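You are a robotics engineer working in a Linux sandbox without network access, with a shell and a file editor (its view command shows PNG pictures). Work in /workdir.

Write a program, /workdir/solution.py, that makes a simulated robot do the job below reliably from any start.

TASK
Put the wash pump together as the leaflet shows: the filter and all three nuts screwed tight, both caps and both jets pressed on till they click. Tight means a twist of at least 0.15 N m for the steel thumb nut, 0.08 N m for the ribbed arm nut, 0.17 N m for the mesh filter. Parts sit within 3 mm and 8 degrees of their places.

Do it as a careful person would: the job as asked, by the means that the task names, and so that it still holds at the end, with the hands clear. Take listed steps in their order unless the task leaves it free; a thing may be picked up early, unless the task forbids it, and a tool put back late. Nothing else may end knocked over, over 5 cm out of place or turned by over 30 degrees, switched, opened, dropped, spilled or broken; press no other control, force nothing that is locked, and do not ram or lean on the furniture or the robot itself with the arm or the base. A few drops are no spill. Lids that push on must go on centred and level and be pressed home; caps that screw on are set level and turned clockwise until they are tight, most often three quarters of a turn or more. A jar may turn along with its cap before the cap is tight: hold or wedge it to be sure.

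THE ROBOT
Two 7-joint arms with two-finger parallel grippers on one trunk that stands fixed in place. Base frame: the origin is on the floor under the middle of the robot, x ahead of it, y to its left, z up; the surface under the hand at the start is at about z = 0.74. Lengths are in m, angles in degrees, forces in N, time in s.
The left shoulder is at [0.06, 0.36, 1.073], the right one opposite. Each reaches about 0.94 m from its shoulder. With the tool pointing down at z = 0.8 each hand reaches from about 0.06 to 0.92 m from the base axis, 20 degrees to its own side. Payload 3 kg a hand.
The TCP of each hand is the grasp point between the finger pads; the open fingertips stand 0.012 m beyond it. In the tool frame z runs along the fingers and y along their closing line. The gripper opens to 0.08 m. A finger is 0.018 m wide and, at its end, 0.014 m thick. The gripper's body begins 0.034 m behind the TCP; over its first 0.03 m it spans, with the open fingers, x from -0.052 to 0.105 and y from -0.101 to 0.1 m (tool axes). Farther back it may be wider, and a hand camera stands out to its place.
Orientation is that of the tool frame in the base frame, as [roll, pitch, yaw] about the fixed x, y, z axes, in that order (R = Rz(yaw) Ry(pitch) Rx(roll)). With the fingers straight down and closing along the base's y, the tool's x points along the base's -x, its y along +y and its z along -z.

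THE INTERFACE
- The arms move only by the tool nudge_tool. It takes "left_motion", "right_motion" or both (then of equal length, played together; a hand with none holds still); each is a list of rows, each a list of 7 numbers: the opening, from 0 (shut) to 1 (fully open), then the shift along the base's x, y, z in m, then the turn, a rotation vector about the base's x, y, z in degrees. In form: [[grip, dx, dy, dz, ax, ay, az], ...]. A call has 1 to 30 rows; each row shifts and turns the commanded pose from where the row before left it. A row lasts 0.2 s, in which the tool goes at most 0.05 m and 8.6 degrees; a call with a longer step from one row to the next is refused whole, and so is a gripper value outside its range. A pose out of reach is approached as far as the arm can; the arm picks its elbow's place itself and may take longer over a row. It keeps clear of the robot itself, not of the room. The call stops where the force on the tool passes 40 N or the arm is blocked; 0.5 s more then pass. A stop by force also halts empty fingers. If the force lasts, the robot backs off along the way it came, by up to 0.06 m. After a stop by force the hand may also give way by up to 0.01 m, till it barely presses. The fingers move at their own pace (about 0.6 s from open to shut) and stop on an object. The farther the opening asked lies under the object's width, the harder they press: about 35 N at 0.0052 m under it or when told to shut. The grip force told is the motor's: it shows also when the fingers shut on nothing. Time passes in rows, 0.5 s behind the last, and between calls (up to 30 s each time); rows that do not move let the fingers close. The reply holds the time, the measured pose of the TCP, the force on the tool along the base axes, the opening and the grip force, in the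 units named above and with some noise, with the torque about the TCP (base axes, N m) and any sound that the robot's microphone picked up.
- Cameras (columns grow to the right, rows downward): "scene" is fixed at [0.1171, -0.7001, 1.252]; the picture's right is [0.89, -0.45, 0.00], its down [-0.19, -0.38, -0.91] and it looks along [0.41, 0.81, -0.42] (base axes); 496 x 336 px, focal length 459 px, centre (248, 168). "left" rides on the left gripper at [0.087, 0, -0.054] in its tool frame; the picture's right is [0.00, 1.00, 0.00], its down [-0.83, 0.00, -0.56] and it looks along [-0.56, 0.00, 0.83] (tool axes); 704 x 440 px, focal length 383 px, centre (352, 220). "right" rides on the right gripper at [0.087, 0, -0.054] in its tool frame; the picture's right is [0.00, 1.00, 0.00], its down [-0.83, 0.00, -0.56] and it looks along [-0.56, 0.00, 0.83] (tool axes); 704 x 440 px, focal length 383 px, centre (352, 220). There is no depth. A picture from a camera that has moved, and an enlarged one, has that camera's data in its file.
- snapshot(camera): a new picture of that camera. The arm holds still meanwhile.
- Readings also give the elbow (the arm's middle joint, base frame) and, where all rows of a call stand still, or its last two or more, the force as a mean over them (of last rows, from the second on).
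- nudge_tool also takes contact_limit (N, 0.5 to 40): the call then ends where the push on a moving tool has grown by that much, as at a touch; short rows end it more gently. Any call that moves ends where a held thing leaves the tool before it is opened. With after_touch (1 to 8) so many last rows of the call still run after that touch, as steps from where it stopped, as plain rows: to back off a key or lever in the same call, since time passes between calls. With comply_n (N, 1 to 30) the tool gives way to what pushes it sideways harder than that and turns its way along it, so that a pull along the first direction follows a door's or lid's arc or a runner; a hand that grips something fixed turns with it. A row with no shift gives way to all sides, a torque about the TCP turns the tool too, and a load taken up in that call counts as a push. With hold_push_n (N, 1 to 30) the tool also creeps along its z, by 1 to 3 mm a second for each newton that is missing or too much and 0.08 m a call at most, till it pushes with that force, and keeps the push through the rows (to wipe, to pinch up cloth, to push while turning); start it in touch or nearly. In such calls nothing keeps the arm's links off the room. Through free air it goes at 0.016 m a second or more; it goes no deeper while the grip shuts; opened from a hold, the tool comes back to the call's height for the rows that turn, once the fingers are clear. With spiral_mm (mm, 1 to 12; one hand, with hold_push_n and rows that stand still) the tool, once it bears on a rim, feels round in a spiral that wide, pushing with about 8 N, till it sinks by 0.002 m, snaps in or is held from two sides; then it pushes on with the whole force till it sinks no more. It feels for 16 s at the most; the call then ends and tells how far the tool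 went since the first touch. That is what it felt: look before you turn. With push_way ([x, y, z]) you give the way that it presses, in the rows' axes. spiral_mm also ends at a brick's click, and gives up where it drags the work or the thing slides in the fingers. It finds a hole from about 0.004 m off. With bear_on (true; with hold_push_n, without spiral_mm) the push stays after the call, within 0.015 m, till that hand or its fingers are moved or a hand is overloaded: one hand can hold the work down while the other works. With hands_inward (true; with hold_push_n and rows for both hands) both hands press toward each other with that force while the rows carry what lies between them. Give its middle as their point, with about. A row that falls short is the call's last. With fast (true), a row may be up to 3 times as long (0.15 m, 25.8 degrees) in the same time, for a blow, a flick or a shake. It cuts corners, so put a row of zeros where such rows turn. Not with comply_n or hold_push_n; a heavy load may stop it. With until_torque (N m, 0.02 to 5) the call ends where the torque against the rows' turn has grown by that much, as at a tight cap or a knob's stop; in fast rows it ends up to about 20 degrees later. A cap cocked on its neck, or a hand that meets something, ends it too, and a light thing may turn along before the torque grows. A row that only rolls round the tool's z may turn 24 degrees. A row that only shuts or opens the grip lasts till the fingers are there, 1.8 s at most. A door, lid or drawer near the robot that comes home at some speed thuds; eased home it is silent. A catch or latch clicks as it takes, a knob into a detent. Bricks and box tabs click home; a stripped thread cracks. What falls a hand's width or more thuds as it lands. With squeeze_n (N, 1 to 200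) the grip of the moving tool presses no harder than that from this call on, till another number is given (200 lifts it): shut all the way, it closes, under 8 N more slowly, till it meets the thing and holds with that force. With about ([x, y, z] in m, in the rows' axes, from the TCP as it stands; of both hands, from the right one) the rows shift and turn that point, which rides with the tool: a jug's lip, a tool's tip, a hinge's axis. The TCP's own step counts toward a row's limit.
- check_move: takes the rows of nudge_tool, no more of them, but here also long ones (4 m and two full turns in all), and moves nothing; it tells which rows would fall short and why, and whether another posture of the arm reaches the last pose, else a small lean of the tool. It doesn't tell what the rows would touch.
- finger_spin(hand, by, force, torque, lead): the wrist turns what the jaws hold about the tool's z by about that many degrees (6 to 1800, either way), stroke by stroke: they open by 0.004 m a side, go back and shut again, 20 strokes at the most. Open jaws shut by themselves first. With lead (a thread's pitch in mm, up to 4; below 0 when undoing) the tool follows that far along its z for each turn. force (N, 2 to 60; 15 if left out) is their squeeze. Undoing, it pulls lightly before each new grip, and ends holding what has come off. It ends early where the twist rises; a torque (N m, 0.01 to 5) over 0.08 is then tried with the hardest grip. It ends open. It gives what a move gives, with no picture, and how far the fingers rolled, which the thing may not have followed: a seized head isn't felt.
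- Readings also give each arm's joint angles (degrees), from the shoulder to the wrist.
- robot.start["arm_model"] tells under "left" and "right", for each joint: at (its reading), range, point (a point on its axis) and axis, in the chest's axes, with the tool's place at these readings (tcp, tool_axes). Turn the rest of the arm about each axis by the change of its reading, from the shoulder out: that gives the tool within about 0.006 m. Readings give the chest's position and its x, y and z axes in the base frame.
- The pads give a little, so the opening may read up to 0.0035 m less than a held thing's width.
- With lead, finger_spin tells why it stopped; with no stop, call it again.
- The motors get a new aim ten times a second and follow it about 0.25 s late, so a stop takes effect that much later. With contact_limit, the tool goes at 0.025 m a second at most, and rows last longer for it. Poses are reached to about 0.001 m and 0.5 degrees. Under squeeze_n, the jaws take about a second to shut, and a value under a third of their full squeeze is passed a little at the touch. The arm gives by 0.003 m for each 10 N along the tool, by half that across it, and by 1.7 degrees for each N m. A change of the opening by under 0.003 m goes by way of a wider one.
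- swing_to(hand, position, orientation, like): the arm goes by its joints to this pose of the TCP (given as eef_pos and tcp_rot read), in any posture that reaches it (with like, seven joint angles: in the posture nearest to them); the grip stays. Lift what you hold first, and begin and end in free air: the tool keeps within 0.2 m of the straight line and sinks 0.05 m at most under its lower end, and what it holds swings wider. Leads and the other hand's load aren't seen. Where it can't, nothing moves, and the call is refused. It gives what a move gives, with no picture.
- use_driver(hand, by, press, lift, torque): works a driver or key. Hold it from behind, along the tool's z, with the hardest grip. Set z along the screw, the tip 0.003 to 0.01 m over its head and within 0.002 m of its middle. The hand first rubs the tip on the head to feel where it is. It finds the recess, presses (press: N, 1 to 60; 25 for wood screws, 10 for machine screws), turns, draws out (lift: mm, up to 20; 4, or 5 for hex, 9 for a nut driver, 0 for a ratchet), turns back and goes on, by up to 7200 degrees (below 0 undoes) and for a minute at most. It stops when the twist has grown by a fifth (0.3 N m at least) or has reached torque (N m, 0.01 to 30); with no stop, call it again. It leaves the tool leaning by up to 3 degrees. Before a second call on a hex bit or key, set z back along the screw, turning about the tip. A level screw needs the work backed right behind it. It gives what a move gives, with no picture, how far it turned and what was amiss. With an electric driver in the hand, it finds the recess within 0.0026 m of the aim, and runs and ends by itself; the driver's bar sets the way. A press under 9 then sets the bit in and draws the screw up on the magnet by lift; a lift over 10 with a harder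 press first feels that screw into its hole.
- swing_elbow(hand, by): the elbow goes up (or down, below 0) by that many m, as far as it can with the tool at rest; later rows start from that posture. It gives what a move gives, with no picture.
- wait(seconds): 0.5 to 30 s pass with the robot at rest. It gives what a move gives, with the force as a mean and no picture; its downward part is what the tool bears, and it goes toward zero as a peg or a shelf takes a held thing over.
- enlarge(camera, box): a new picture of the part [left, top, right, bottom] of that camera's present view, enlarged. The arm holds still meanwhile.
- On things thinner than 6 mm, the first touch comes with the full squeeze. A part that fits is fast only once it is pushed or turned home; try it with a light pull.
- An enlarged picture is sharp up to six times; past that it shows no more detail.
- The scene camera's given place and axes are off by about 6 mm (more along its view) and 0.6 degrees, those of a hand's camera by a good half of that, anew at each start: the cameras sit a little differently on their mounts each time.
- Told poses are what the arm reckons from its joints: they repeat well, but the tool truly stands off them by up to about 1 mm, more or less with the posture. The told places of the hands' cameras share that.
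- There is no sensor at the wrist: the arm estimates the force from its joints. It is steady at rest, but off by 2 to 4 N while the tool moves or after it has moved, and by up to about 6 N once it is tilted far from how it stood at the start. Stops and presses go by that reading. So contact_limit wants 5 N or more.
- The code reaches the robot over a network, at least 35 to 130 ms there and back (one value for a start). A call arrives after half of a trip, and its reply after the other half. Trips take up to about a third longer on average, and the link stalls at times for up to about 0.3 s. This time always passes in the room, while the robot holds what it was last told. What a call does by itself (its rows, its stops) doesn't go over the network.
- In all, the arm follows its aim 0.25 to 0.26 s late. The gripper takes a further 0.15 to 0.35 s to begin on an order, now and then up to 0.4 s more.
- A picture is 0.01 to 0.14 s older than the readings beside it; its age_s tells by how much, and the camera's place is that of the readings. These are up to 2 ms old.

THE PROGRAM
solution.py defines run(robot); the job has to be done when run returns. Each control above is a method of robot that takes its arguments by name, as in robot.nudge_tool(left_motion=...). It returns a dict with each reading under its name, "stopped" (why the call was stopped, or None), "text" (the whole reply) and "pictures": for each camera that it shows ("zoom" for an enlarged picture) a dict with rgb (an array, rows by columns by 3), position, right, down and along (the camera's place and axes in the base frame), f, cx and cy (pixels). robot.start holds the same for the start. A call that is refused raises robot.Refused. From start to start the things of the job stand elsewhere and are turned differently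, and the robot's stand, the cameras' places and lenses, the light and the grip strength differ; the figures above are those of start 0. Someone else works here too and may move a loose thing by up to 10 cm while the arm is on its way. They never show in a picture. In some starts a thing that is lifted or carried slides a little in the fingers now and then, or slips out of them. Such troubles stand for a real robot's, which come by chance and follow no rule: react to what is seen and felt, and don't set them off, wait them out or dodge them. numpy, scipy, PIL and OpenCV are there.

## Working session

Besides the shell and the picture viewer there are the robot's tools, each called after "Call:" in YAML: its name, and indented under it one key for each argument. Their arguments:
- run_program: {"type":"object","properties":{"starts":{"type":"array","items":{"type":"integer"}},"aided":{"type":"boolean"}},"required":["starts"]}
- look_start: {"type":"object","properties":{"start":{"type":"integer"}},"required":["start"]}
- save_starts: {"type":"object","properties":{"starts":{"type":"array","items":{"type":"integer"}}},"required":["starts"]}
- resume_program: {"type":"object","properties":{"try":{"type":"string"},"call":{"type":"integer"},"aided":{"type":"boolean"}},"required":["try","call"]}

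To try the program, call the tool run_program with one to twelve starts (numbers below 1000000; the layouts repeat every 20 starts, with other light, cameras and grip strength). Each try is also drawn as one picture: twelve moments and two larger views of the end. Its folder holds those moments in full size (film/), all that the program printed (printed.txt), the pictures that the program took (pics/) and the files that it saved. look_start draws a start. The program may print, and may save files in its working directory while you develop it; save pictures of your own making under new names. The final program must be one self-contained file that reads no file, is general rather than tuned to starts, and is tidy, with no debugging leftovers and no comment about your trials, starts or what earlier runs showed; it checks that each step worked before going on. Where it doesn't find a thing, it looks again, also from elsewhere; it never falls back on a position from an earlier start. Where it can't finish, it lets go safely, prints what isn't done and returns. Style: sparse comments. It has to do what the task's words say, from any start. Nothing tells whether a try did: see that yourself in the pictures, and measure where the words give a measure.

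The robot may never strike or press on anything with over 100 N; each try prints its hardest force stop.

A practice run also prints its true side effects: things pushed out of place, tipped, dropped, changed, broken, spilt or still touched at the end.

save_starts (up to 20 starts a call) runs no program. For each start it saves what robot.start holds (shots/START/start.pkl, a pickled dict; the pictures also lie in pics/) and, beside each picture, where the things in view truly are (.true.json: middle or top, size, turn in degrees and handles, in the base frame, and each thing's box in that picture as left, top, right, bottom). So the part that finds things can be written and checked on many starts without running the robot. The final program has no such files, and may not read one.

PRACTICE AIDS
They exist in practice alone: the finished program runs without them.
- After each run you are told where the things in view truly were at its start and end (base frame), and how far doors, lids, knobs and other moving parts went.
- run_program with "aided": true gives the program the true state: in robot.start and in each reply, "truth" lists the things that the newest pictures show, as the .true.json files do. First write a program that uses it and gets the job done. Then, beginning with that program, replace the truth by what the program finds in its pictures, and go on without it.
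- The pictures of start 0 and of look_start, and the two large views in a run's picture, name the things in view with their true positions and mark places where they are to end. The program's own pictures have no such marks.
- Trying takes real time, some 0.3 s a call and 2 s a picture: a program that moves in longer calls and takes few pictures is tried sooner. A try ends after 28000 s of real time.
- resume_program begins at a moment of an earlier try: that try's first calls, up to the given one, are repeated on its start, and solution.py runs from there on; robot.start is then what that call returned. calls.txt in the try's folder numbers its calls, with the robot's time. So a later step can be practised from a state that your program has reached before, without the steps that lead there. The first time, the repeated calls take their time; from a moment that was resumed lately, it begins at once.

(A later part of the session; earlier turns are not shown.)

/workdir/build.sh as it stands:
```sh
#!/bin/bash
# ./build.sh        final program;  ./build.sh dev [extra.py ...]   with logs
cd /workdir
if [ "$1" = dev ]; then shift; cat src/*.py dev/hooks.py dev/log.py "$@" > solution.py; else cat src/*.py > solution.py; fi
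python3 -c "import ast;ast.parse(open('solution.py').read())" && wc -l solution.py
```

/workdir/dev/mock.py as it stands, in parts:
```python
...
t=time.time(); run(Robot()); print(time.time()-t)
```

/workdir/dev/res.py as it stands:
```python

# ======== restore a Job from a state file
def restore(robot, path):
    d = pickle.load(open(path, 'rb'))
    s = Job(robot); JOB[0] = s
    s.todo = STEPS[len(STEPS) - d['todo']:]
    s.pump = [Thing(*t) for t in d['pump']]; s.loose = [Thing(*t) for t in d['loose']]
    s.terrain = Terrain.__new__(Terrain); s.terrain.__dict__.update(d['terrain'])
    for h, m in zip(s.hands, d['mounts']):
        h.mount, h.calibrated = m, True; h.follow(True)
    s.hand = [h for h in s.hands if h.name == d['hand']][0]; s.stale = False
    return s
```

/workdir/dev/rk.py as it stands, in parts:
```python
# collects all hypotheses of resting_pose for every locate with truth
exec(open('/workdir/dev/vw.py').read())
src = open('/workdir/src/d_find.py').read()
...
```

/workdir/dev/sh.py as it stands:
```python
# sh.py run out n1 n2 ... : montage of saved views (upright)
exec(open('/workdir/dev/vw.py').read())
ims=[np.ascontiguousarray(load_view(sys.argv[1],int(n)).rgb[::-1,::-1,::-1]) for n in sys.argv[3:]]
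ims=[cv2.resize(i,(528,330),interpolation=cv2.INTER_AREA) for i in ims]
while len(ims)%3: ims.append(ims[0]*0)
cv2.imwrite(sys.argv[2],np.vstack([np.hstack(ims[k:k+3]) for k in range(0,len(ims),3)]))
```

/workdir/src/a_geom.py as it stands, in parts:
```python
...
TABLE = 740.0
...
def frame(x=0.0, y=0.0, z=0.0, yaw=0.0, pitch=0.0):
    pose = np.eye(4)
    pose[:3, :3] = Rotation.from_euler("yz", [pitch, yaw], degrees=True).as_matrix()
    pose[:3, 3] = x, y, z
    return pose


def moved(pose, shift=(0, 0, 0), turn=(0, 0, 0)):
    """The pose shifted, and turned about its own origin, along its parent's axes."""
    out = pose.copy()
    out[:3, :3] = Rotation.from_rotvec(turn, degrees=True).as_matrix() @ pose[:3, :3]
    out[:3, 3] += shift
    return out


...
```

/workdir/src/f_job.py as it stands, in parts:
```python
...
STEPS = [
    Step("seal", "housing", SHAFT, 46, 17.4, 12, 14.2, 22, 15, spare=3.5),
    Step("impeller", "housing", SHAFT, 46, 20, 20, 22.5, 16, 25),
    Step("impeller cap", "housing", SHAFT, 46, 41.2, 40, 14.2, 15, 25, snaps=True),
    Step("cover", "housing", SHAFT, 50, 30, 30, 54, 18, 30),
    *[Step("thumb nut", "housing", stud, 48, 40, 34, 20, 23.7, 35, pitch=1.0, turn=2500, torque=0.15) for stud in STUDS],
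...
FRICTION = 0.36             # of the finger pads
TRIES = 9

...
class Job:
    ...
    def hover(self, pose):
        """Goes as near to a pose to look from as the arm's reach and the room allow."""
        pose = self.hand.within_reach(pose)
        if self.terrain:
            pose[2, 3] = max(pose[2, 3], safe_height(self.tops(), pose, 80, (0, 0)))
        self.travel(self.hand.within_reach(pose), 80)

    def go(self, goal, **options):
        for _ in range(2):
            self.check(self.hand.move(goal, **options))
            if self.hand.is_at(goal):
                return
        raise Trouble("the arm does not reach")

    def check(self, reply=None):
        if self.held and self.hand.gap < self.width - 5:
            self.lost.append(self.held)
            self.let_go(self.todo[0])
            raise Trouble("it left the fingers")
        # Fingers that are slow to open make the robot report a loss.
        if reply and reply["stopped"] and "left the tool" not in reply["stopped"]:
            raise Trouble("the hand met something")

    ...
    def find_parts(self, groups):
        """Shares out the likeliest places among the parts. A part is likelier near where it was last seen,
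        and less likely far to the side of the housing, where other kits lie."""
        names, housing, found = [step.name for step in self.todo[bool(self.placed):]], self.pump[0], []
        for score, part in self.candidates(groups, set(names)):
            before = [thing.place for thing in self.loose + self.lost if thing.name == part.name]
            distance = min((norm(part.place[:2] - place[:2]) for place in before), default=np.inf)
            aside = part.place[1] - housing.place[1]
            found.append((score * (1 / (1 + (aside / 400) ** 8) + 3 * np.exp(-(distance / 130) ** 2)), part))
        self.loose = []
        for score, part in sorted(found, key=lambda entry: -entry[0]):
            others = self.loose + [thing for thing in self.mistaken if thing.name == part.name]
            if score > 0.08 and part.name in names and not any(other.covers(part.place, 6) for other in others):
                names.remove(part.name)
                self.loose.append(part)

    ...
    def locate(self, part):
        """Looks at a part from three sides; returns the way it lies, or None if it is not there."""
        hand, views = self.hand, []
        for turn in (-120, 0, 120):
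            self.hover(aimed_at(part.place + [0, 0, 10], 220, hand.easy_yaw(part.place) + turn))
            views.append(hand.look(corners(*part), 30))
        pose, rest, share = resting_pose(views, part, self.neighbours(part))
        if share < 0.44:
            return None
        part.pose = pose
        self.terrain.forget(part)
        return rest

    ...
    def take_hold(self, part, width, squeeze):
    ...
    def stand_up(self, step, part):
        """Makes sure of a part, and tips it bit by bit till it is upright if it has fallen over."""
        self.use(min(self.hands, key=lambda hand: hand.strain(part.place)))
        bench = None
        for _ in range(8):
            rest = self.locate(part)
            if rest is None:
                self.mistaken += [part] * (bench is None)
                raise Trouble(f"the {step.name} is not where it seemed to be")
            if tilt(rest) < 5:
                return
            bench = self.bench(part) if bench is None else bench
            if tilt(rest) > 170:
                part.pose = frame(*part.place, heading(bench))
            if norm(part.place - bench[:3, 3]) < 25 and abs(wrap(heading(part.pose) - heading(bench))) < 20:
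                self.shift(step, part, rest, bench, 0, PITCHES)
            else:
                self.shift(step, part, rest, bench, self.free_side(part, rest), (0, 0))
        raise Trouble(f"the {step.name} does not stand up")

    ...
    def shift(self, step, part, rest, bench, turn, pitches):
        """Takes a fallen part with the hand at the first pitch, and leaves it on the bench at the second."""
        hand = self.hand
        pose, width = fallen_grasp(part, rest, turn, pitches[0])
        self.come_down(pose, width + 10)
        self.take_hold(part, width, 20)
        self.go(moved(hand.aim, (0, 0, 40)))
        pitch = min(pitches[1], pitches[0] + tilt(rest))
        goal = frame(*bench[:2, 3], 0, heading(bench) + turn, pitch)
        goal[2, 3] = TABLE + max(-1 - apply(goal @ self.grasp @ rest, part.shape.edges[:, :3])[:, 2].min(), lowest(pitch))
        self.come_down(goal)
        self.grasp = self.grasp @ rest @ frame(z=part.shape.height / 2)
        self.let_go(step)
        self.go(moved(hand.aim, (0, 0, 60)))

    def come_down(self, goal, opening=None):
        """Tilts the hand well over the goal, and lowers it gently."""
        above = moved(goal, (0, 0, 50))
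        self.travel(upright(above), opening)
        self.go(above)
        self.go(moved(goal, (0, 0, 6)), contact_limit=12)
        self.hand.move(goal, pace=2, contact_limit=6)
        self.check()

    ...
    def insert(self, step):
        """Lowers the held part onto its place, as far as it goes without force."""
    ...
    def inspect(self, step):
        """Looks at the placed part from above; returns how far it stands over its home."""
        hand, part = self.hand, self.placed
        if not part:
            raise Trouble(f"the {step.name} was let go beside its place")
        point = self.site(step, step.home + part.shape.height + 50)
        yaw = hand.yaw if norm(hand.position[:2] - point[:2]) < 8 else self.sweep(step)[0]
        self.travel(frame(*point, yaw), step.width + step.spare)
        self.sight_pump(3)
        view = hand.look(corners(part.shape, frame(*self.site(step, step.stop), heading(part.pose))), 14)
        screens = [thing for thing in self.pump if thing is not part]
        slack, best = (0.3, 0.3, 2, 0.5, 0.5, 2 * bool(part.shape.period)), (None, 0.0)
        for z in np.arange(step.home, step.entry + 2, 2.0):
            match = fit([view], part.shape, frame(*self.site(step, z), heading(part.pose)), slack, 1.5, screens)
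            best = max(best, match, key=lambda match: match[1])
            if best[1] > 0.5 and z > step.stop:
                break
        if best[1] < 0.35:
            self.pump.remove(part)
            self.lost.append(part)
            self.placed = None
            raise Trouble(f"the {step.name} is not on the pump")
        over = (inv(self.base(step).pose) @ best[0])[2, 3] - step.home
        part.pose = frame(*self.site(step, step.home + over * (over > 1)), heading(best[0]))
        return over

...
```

```bash
cd /workdir; awk '/ok   thumb/{f=1} f' runs/044_start1027/log.txt | grep -v "fit#.*housing\|found [a-su-z]\|found thr" | awk '/survey/{print; s=1; next} /find_parts/{s=0} !s' | cut -c1-215 | head -120
```

```text
 234 t392 ok   thumb nut r over -0.3 call 234 t392 real 572
 234 t392 pick thumb nut thumb nut
 235 t394     r nudge 2  (595.50 62.80 868.30 | -0.20 0.10 36.9) gap 29.4/0 [-0.8, 0.2, -0.1] [-0.18, -0.16, 0.14]  
 236 t397     r nudge 14  (597.60 -257.10 868.40 | -0.00 0.00 -69.1) gap 35.6/0 [0.4, 0.9, -0.3] [-0.14, -0.13, 0.16]  
 237 t398     r nudge 1 {'contact_limit': 15} (597.40 -256.60 859.20 | -0.04 0.09 -69.0) gap 35.6/0 [0.3, -0.4, 0.8] [-0.1, -0.2, 0.19]  
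 238 t398     fit#163 v80 thumb nut (597.90 -257.82 739.89 | 0.00 0.00 0.0) 0.80  -
 239 t400     r nudge 3  (597.70 -258.70 790.00 | -0.34 -0.23 -69.6) gap 35.6/0 [0.3, -0.7, -1.0] [-0.04, -0.01, 0.2]  
 240 t400     fit#164 v81 thumb nut (598.03 -257.85 740.23 | -0.01 -0.00 0.0) 0.80  -
 241 t402     r nudge 1 {'contact_limit': 10} (598.00 -258.20 759.60 | -0.34 -0.23 -69.5) gap 35.6/0 [0.0, -0.5, -0.1] [0.03, -0.21, 0.22]  
 242 t402     fit#165 v82 thumb nut (597.98 -257.78 740.30 | -0.01 -0.00 0.0) 0.72  -
 243 t403     r nudge 1 {'squeeze_n': 35} (598.40 -258.50 759.70 | -0.07 0.19 -69.5) gap 23.0/25 [-0.8, -0.1, -0.5] [0.03, -0.18, 0.19]  
 244 t403     fit#166 v83 thumb nut (-0.81 0.05 -19.35 | 0.20 -0.02 69.5) 0.69 (598.09 -257.75 740.35 | -0.02 -0.01 0.0) -
 244 t403   grasp (-0.82 0.05 -19.40 | 0.20 -0.00 69.5) seen (-0.81 0.05 -19.35 | 0.20 -0.02 69.5)
 244 t403 insert thumb nut
 245 t404     r nudge 3  (598.10 -258.40 834.10 | -0.00 0.00 -69.5) gap 0.0/17 [-0.3, 0.1, -1.1] [-0.06, -0.28, 0.1]  
 246 t406     r nudge 1  (598.10 -258.40 834.00 | -0.00 0.00 -69.5) gap 33.9/0 [-0.2, -0.1, -1.2] [-0.03, -0.26, 0.1]  
 246 t406   ! insert Trouble('it left the fingers')
 246 t406 survey
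 259 t420 find_parts 
 259 t420   found thumb nut (530.00 -263.39 740.00 | -0.00 0.00 0.0)
 259 t420 stand_up thumb nut thumb nut
 260 t433     l nudge 7  (379.40 500.30 1059.60 | -0.00 -0.20 -0.1) gap 79.5/0 [0.3, -1.4, 1.3] [-0.09, -0.36, -0.22]  
 260 t433 locate thumb nut
 261 t436     r nudge 9  (512.90 -229.90 1043.20 | -0.13 -0.18 -63.4) gap 80.1/0 [-0.4, -0.3, -0.6] [-0.16, -0.17, 0.14]  
 262 t437     r nudge 5  (512.60 -230.00 877.60 | 0.00 -0.22 -63.3) gap 80.1/0 [0.0, 0.1, -0.4] [-0.12, -0.3, 0.11]  
 264 t438     r nudge 2  (512.90 -230.50 889.50 | 0.00 -0.22 -63.3) gap 80.1/0 [-0.2, -0.2, 0.0] [-0.17, -0.36, 0.08]  
 265 t442     r nudge 16  (509.90 -295.20 889.70 | 0.05 0.08 56.7) gap 80.1/0 [-0.7, 0.7, -1.1] [-0.22, -0.09, 0.12]  
 267 t443     r nudge 2  (510.10 -295.20 895.40 | 0.06 0.08 56.6) gap 80.1/0 [-0.4, 0.2, -1.3] [-0.2, -0.15, 0.16]  
 268 t447     r nudge 16  (567.00 -265.30 895.90 | 0.10 -0.01 176.7) gap 80.1/0 [-1.3, -0.7, -0.1] [0.03, -0.2, 0.17]  
 269 t448     r nudge 1 {'contact_limit': 15} (567.10 -265.00 877.80 | 0.10 -0.01 176.6) gap 80.1/0 [0.6, -0.3, -1.3] [-0.09, -0.15, 0.02]  
 270 t448   resting v92 share 0.74
 270 t448   rest 0 (529.88 -263.46 740.00 | -0.00 0.00 0.0) -
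 270 t448 pick thumb nut thumb nut
 271 t458     r nudge 30  (531.10 -265.20 862.70 | -0.04 0.09 -65.3) gap 35.3/0 [-0.8, -1.0, 0.8] [0.17, -0.31, 0.12]  
 272 t459     r nudge 2  (529.90 -265.40 862.70 | -0.03 0.10 -73.2) gap 35.3/0 [-0.6, -0.3, -0.2] [0.05, -0.09, 0.13]  
 273 t460     r nudge 1 {'contact_limit': 15} (530.30 -264.30 860.20 | -0.03 0.10 -73.1) gap 35.3/0 [-0.3, -0.2, 0.5] [0.0, -0.08, 0.16]  
 274 t460     fit#171 v93 thumb nut (530.19 -263.73 739.64 | 0.00 0.00 0.0) 0.77  -
 275 t461     r nudge 3  (529.50 -264.30 789.60 | -0.03 0.10 -73.5) gap 35.3/0 [-0.7, -0.1, 0.7] [0.06, -0.18, 0.2]  
 276 t461     fit#172 v94 thumb nut (529.98 -263.46 740.05 | -0.01 -0.00 0.0) 0.76  -
 277 t463     r nudge 1 {'contact_limit': 10} (529.60 -263.20 759.30 | -0.03 0.10 -73.5) gap 35.3/0 [-0.2, -0.6, -0.5] [-0.04, -0.34, 0.3]  
 278 t463     fit#173 v95 thumb nut (530.05 -263.71 740.07 | -0.01 -0.00 0.0) 0.71  -
 279 t464     r nudge 1 {'squeeze_n': 35} (529.50 -263.20 759.30 | -0.03 0.10 -73.5) gap 23.0/24 [0.1, -0.9, -0.3] [0.0, -0.24, 0.28]  
 280 t464     fit#174 v96 thumb nut (0.65 0.02 -19.17 | 0.10 -0.23 73.5) 0.80 (529.67 -263.83 740.13 | -0.22 -0.07 0.0) -
 280 t464   grasp (0.64 0.02 -19.23 | 0.10 0.00 73.5) seen (0.65 0.02 -19.17 | 0.10 -0.23 73.5)
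 280 t464 insert thumb nut
 281 t466     r nudge 3  (529.80 -263.50 833.90 | -0.06 0.19 -73.6) gap 0.0/18 [-0.2, 0.2, 0.9] [-0.07, -0.15, 0.15]  
 282 t467     r nudge 1  (529.70 -263.50 833.90 | -0.06 0.19 -73.5) gap 33.9/0 [-0.2, 0.0, 0.8] [-0.05, -0.14, 0.16]  
 282 t467   ! insert Trouble('it left the fingers')
 282 t467 survey
 295 t482 find_parts 
 295 t482   found thumb nut (626.25 -200.89 740.00 | -0.00 0.00 0.0)
 295 t482 stand_up thumb nut thumb nut
 296 t495     l nudge 8  (380.10 499.40 1059.90 | 0.20 -0.00 -0.1) gap 79.5/0 [-1.3, -0.9, 0.2] [0.0, -0.32, -0.05]  
 296 t495 locate thumb nut
 297 t498     r nudge 10  (606.50 -168.40 1043.20 | 0.14 -0.04 -59.4) gap 80.1/0 [-1.7, -0.6, 0.1] [0.01, -0.33, 0.19]  
 298 t500     r nudge 5  (606.90 -169.50 878.50 | 0.19 -0.12 -59.4) gap 80.1/0 [-0.1, -0.4, -0.3] [0.04, -0.09, 0.27]  
 300 t503     r nudge 16  (608.90 -233.20 878.10 | 0.22 -0.01 60.9) gap 80.1/0 [-0.9, -0.1, -0.4] [-0.1, -0.15, 0.34]  
 302 t507     r nudge 16  (662.90 -200.10 877.90 | -0.00 0.10 -179.6) gap 80.1/0 [-2.0, -0.2, -0.9] [-0.04, -0.38, 0.3]  
 303 t507   resting v105 share 0.63
 303 t507   rest 180 (630.32 -201.02 740.00 | -0.00 0.00 0.0) -
 303 t507 bench thumb nut
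 303 t507   bench (360.00 132.00 740.00 | -0.00 0.00 128.6)
 303 t507 shift thumb nut thumb nut    
 304 t512     r nudge 8  (629.60 -201.60 803.30 | -0.02 -0.14 128.8) gap 33.6/0 [-0.9, -0.5, -0.3] [-0.19, -0.32, 0.12]  
 305 t514     r nudge 2  (629.70 -201.40 803.70 | 0.05 -0.22 128.9) gap 33.6/0 [-0.8, 0.0, 0.2] [-0.28, -0.34, 0.13]  
 306 t516     r nudge 1 {'contact_limit': 12} (629.50 -200.70 759.70 | 0.05 -0.22 128.8) gap 33.6/0 [-0.4, 0.7, 0.3] [-0.21, -0.27, 0.16]  
 307 t517     r nudge 3 {'contact_limit': 6} (630.30 -201.20 754.20 | -0.02 -0.14 128.9) gap 33.6/0 [0.1, -0.1, -0.5] [-0.23, -0.22, 0.26]  
 308 t518     r nudge 1 {'squeeze_n': 20} (630.30 -201.10 754.10 | -0.02 -0.14 128.9) gap 23.0/20 [0.3, 0.0, -0.2] [-0.22, -0.23, 0.28]  
 309 t519     r nudge 2  (630.10 -200.70 793.90 | -0.02 -0.14 128.8) gap 23.0/20 [-1.0, -0.4, -2.1] [-0.07, -0.25, 0.11]  
 310 t520     r nudge 2  (629.60 -200.90 833.50 | -0.02 -0.14 128.9) gap 23.0/20 [0.1, -1.2, -0.2] [0.08, -0.2, 0.14]  
 311 t523     r nudge 10  (359.60 132.40 834.40 | 0.17 0.27 128.7) gap 23.0/20 [-1.1, -0.6, -0.6] [-0.07, -0.36, 0.05]  
 312 t524     r nudge 2  (360.10 132.10 804.70 | 0.17 0.27 128.7) gap 23.0/19 [-0.6, 0.5, 0.2] [-0.18, -0.27, 0.11]  
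 313 t525     r nudge 2  (360.30 132.00 804.70 | 0.17 0.27 128.7) gap 23.0/20 [-0.8, 0.5, 0.0] [-0.18, -0.33, 0.12]  
 314 t527     r nudge 1 {'contact_limit': 12} (360.00 132.00 760.80 | -0.09 -0.20 128.7) gap 23.0/20 [-0.1, 0.0, 0.4] [-0.18, -0.13, 0.18]  
 315 t528     r nudge 4 {'contact_limit': 6} (360.40 131.60 754.50 | -0.09 -0.20 128.7) gap 23.0/20 [-0.9, 1.0, 0.2] [-0.23, -0.18, 0.25]  
 316 t530     r nudge 1  (359.40 131.90 754.50 | -0.09 -0.20 128.7) gap 33.9/0 [-0.6, 0.3, 0.6] [-0.13, -0.13, 0.24]  
 317 t531     r nudge 3  (360.50 131.90 814.80 | -0.09 -0.20 128.6) gap 33.9/0 [-1.4, 0.3, -0.4] [-0.33, -0.17, 0.21]  
 317 t531 locate thumb nut
 318 t535     r nudge 19  (324.10 143.00 877.20 | 0.23 -0.28 -16.8) gap 79.5/0 [-0.7, -0.8, -0.6] [-0.03, -0.36, 0.12]  
 320 t539     r nudge 16  (369.20 94.80 877.90 | 0.00 -0.00 103.9) gap 79.5/0 [0.0, 0.1, -0.4] [-0.13, -0.2, 0.25]  
 322 t543     r nudge 16  (386.80 158.00 877.40 | 0.14 -0.00 -136.3) gap 79.5/0 [0.1, -1.2, -0.2] [-0.02, -0.03, 0.26]  
 323 t543   resting v108 share 0.69
 323 t543   rest 180 (359.29 132.16 740.00 | 0.00 0.00 -51.5) -
 323 t543 shift thumb nut thumb nut    
 324 t549     r nudge 13  (361.80 128.50 806.70 | 0.08 0.06 128.3) gap 33.6/0 [0.0, 0.3, -0.3] [-0.07, -0.11, 0.15]  
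 325 t550     r nudge 5  (362.10 129.90 806.90 | 21.12 16.80 128.7) gap 33.6/0 [-1.1, 0.3, -0.4] [-0.04, -0.29, -0.02]  
 326 t553     r nudge 1 {'contact_limit': 12} (361.70 129.00 762.50 | 21.06 16.74 128.7) gap 33.6/0 [-1.3, 0.1, 0.9] [-0.15, -0.29, 0.27]  
 327 t554     r nudge 3 {'contact_limit': 6} (362.20 128.90 756.70 | 21.06 16.74 128.7) gap 33.6/0 [-1.2, 0.1, 0.5] [-0.13, -0.17, 0.19]  
 328 t555     r nudge 1 {'squeeze_n': 20} (362.10 128.90 756.60 | 21.12 16.80 128.7) gap 22.7/20 [-1.4, 0.3, 0.6] [-0.13, -0.21, 0.16]  
 329 t556     r nudge 2  (361.70 129.60 796.30 | 21.06 16.74 128.7) gap 22.7/20 [-1.1, -0.1, -0.6] [0.0, -0.25, 0.33]  
 330 t558     r nudge 5  (360.60 131.80 808.80 | -0.12 0.16 128.4) gap 22.7/20 [-1.9, 0.3, -0.5] [-0.09, -0.39, 0.16]  
 331 t561     r nudge 7  (359.80 132.10 809.20 | -33.40 -26.73 128.4) gap 0.0/20 [0.5, -1.3, -0.2] [0.03, 0.0, 0.19] stopped in row 7 (right hand): the held thing left the tool; the commanded pose is now the 
 332 t562     r nudge 1  (359.80 132.10 809.20 | -33.40 -26.73 128.4) gap 33.9/0 [0.4, -1.5, -0.1] [0.04, -0.01, 0.22]  
 332 t562   ! shift Trouble('it left the fingers')
 332 t562   ! stand_up Trouble('it left the fingers')
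 332 t562 survey
 346 t579 find_parts 
 346 t579   found thumb nut (451.25 373.31 740.00 | -0.00 0.00 0.0)
 346 t579 stand_up thumb nut thumb nut
 346 t579 locate thumb nut
 347 t596     l nudge 19  (487.40 384.60 879.30 | -0.00 -0.00 -162.9) gap 79.5/0 [-0.8, -1.3, 1.8] [-0.07, -0.4, -0.09]  
 349 t600     l nudge 16  (423.90 398.80 877.70 | -0.07 -0.07 -43.1) gap 79.5/0 [0.5, -0.7, -0.7] [-0.1, -0.07, -0.07]  
 351 t604     l nudge 16  (443.60 337.40 877.40 | -0.12 -0.07 76.8) gap 79.5/0 [-1.9, 1.3, 0.1] [-0.29, -0.29, -0.08]  
 352 t604   resting v117 share 0.43
 352 t604   rest None (451.25 373.31 740.00 | -0.00 0.00 0.0) -
 352 t604   ! stand_up Trouble('the thumb nut is not where it seemed to be')
 352 t604 survey
 365 t629 find_parts 
 365 t629   found thumb nut (486.25 532.34 740.00 | -0.00 0.00 0.0)
 365 t629 stand_up thumb nut thumb nut
 366 t643     r nudge 7  (379.20 -499.60 1059.30 | -0.00 0.30 0.1) gap 80.1/0 [0.2, -0.3, -0.5] [-0.07, -0.11, 0.17]  
 366 t643 locate thumb nut
 367 t648     l nudge 19  (515.20 553.90 878.10 | 0.06 0.42 -143.0) gap 79.5/0 [-1.8, -0.1, 1.0] [-0.3, -0.27, -0.02]  
 369 t651     l nudge 16  (452.20 546.00 877.60 | 0.22 0.01 -23.0) gap 79.5/0 [0.1, -0.2, 0.7] [0.01, -0.2, -0.12]  
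 371 t655     l nudge 16  (491.50 495.50 877.80 | -0.22 0.17 97.1) gap 79.5/0 [-2.1, 1.6, 1.1] [-0.18, -0.3, -0.13]  
 372 t655   resting v126 share 0.23
 372 t655   rest None (486.25 532.34 740.00 | -0.00 0.00 0.0) -
 372 t655   ! stand_up Trouble('the thumb nut is not where it seemed to be')
 372 t655 survey
 385 t681 find_parts 
```

```bash
cd /workdir && python3 dev/sh.py 044_start1027 /tmp/m.png 115 116 117 112 113 114; grep -n "  ! \|rest \|found thumb" runs/044_start1027/log.txt | tail -22 | cut -c1-120;  echo; grep -n -B3 "left the fingers" runs/044_start1033/log.txt | grep -v "fit#" | cut -c1-200; grep -n "resting\|  rest " runs/044_start1033/log.txt | cut -c1-100
```

```text
511: 303 t507   rest 180 (630.32 -201.02 740.00 | -0.00 0.00 0.0) -
534: 323 t543   rest 180 (359.29 132.16 740.00 | 0.00 0.00 -51.5) -
545: 332 t562   ! shift Trouble('it left the fingers')
546: 332 t562   ! stand_up Trouble('it left the fingers')
570: 346 t579   found thumb nut (451.25 373.31 740.00 | -0.00 0.00 0.0)
577: 352 t604   rest None (451.25 373.31 740.00 | -0.00 0.00 0.0) -
578: 352 t604   ! stand_up Trouble('the thumb nut is not where it seemed to be')
601: 365 t629   found thumb nut (486.25 532.34 740.00 | -0.00 0.00 0.0)
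609: 372 t655   rest None (486.25 532.34 740.00 | -0.00 0.00 0.0) -
610: 372 t655   ! stand_up Trouble('the thumb nut is not where it seemed to be')
633: 385 t681   found thumb nut (590.00 -38.54 770.00 | -0.00 0.00 0.0)
640: 391 t703   rest None (590.00 -38.54 770.00 | -0.00 0.00 0.0) -
641: 391 t703   ! stand_up Trouble('the thumb nut is not where it seemed to be')
664: 404 t733   found thumb nut (560.00 -46.03 770.00 | -0.00 0.00 0.0)
673: 412 t759   rest None (560.00 -46.03 770.00 | -0.00 0.00 0.0) -
674: 412 t759   ! stand_up Trouble('the thumb nut is not where it seemed to be')
697: 425 t790   found thumb nut (552.50 -63.79 770.00 | -0.00 0.00 0.0)
706: 433 t816   rest None (552.50 -63.79 770.00 | -0.00 0.00 0.0) -
707: 433 t816   ! stand_up Trouble('the thumb nut is not where it seemed to be')
730: 446 t847   found thumb nut (531.25 -5.35 770.00 | -0.00 0.00 0.0)
739: 454 t873   rest None (531.25 -5.35 770.00 | -0.00 0.00 0.0) -
740: 454 t873   ! stand_up Trouble('the thumb nut is not where it seemed to be')

374- 208 t347 insert thumb nut
375- 209 t349     l nudge 4  (650.10 -73.10 885.80 | -0.16 -0.26 -31.2) gap 0.0/12 [0.6, -1.2, -0.3] [0.24, 0.08, -0.06] stopped in row 4 (left hand): the held thing left the tool; the commanded pose 
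376- 210 t351     l nudge 1  (650.10 -73.10 885.90 | -0.16 -0.26 -31.2) gap 34.1/0 [1.2, -1.4, 0.1] [0.28, 0.13, -0.05]  
377: 210 t351   ! insert Trouble('it left the fingers')
--
440- 258 t448     r nudge 1 {'squeeze_n': 20} (315.30 181.20 756.20 | 2.54 26.78 175.0) gap 22.7/19 [1.8, 0.5, -0.3] [-0.13, -0.05, -0.03]  
441- 259 t450     r nudge 2  (314.80 180.40 796.60 | 2.64 26.68 175.0) gap 0.0/0 [0.6, 1.1, -2.1] [-0.02, 0.15, 0.28] stopped in row 2 (right hand): the held thing left the tool; the commanded pose is
442- 260 t451     r nudge 1  (314.80 180.50 796.60 | 2.64 26.68 175.0) gap 34.1/0 [0.4, 1.3, -1.4] [-0.02, 0.1, 0.32]  
443: 260 t451   ! shift Trouble('it left the fingers')
444: 260 t451   ! stand_up Trouble('it left the fingers')
406: 229 t389   resting v78 share 0.63
407: 229 t389   rest 180 (574.63 -68.59 740.00 | -0.00 0.00 0.0) -
433: 253 t435   resting v81 share 0.70
434: 253 t435   rest 180 (311.81 181.04 740.00 | 0.00 0.00 -5.4) -
474: 280 t496   resting v90 share 0.61
475: 280 t496   rest 180 (379.82 244.97 740.00 | -0.00 0.00 0.0) -
495: 298 t530   resting v93 share 0.60
496: 298 t530   rest 180 (439.82 275.83 740.00 | -0.00 0.00 77.5) -
514: 316 t567   resting v96 share 0.72
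515: 316 t567   rest 59 (442.01 273.54 740.00 | 0.00 0.00 -101.6) -
533: 334 t603   resting v99 share 0.78
534: 334 t603   rest 0 (441.63 281.60 740.00 | 0.00 0.00 -102.2) -
```

View /tmp/m.png

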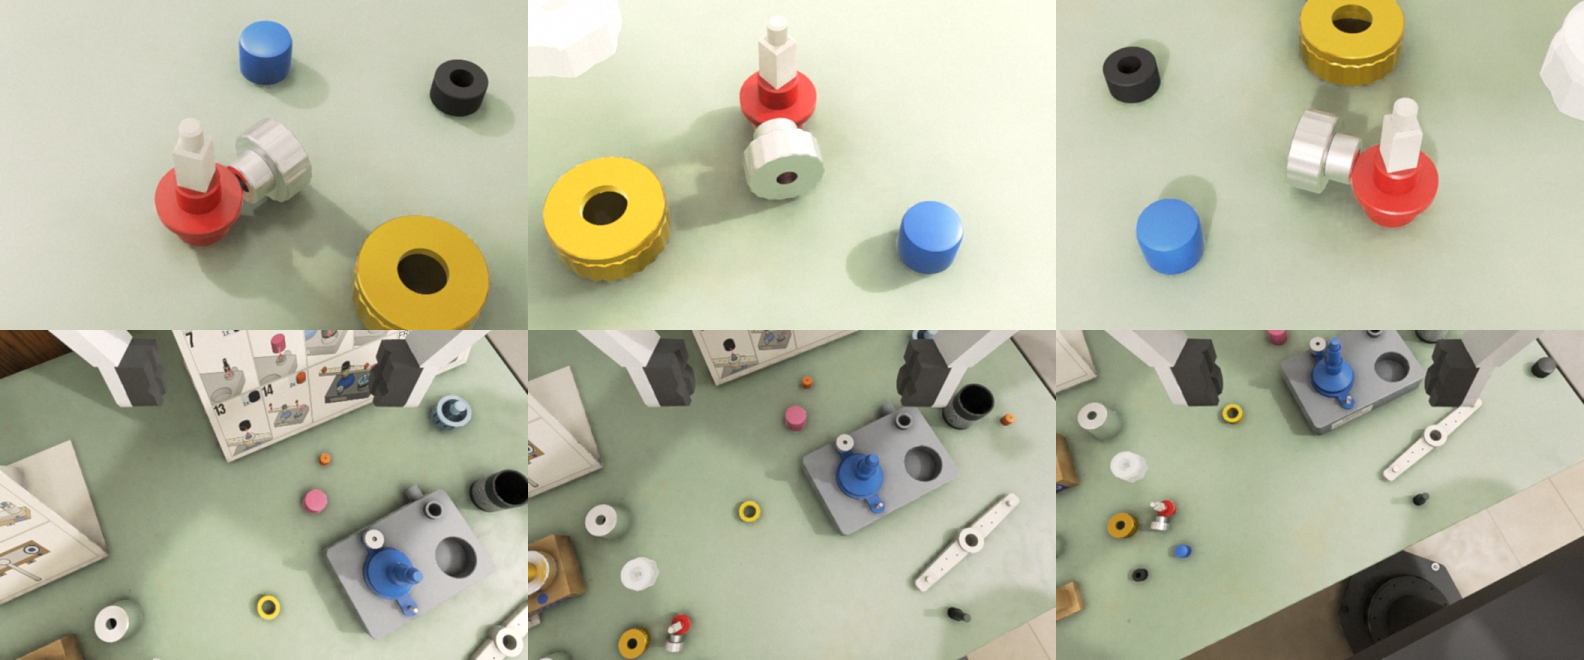

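```bash
cd /workdir && cat > /tmp/e5.py <<'EOF'
import sys; sys.path.insert(0,'/workdir/dev'); from sub import *
sub('f', 'for thing in self.loose + self.lost if thing.name == part.name]', 'for thing in self.loose + self.lost if thing.name == part.name]')
sub('f', '''                self.mistaken += [part] * (bench is None)
''', '''                self.loose.remove(part)
                (self.lost if bench is not None else self.mistaken).append(part)
''')
sub('f', 'self.lost.append(self.held)', 'self.lost = [self.held]')
sub('f', '''            self.lost.append(part)
            self.placed = None
''', '''            self.placed, self.lost = None, [part]
''')
sub('f', '''        for turn in (-120, 0, 120):
            self.hover(''', '''        for turn in np.array([-120, 0, 120]) + (30, -30, 0)[self.surveys % 3]:
            self.hover(''')
sub('f', 'if share < 0.44:', 'if share < 0.42:')
sub('f', 'TRIES = 9', 'TRIES = 12')
sub('f', 'self.take_hold(part, width, 20)', 'self.take_hold(part, width, step.squeeze)')
sub('f', '''        self.go(moved(hand.aim, (0, 0, 40)))
        pitch''', '''        self.go(moved(hand.aim, (0, 0, 30)))
        pitch''')
sub('f', 'above = moved(goal, (0, 0, 50))', 'above = moved(goal, (0, 0, 30))')
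EOF
python3 /tmp/e5.py; cat > dev/y4.py <<'EOF'

def run(robot):
    s = restore(robot, '/workdir/runs/044_start1027/state_234.pkl')
    part = [t for t in s.loose if t.name == 'thumb nut'][0]; part.pose = frame(360, 132, TABLE)
    s.hand = s.hands[0]; s.stale = True; s.surveys = 3
    s.todo = s.todo[:1]
    _find = Job.find_parts
    def find_parts(s, g):
        keep = s.todo; s.todo = STEPS[5:]; s.lost = s.lost or [part]; _find(s, g); s.todo = keep
    Job.find_parts = find_parts
    _fetch = Job.fetch
    def fetch(s, step, first=[1]):
        if first and first.pop():
            for p in [t for t in s.loose if t.name == step.name]: s.stand_up(step, p)
        _fetch(s, step)
    Job.fetch = fetch
    s.run()
EOF
./build.sh dev && python3 dev/mock.py 22 | tail -3; ./build.sh dev dev/res.py dev/y4.py
```

```text
1769 solution.py
The pump is put together.
3.8123059272766113
1798 solution.py
```

Call:
resume_program:
  try: "044_start1027"
  call: 332
  aided: true

```text
start 1027: the program ran to its end; ended at 858 s after 129 calls; force stops 0; side effects: none; picture: runs/045_start1027/film.png
truly, at the start (base frame, m): pump housing middle [0.559, 0.025, 0.764], turned -87.0 degrees; shaft seal middle [0.503, 0.249, 0.744], turned -79.0 degrees; pump impeller middle [0.353, 0.218, 0.75], turned 126.0 degrees; pump cover middle [0.676, 0.218, 0.778], turned -139.0 degrees; thrust ring middle [0.571, 0.22, 0.745], turned 146.0 degrees; spare spray arm middle [0.404, -0.043, 0.749], turned 105.0 degrees; drain valve middle [0.329, 0.025, 0.757], turned -12.0 degrees; coarse strainer middle [0.708, -0.151, 0.759], turned 128.0 degrees; impeller cap middle [0.422, 0.135, 0.745], turned 3.0 degrees; steel thumb nut middle [0.333, -0.245, 0.749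], turned 170.0 degrees; steel thumb nut middle [0.598, -0.258, 0.749], turned 134.0 degrees; ribbed arm nut middle [0.434, -0.265, 0.748], turned 87.0 degrees; spray jet middle [0.725, 0.055, 0.746], turned 64.0 degrees; spray jet middle [0.536, -0.199, 0.746], turned -17.0 degrees; valve cap middle [0.674, 0.099, 0.752], turned 109.0 degrees; mesh filter middle [0.577, -0.139, 0.763], turned -94.0 degrees
truly, at the end (base frame, m): pump housing middle [0.558, 0.025, 0.764], turned -88.0 degrees; pump cover middle [0.548, 0.06, 0.808], turned -88.0 degrees; thrust ring middle [0.571, 0.22, 0.745], turned 146.0 degrees; spare spray arm middle [0.404, -0.043, 0.749], turned 105.0 degrees; drain valve middle [0.329, 0.025, 0.757], turned -12.0 degrees; coarse strainer middle [0.708, -0.151, 0.759], turned 128.0 degrees; steel thumb nut middle [0.595, 0.061, 0.783], turned 110.0 degrees; steel thumb nut middle [0.499, 0.058, 0.783], turned -97.0 degrees; ribbed arm nut middle [0.434, -0.265, 0.748], turned 87.0 degrees; spray jet middle [0.725, 0.055, 0.746], turned 64.0 degrees; spray jet middle [0.536, -0.199, 0.746], turned -17.0 degrees; valve cap middle [0.674, 0.099, 0.752], turned 109.0 degrees; mesh filter middle [0.577, -0.139, 0.763], turned -94.0 degrees; red cartridge middle [0.471, 0.36, 0.763], turned -90.0 degrees; knurled bonnet nut middle [0.475, 0.425, 0.747], turned -90.0 degrees; acrylic knob middle [0.555, 0.39, 0.751], turned -90.0 degrees
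The pump is put together.
```

```bash
cd /workdir && ./build.sh dev
```

```text
1769 solution.py
```

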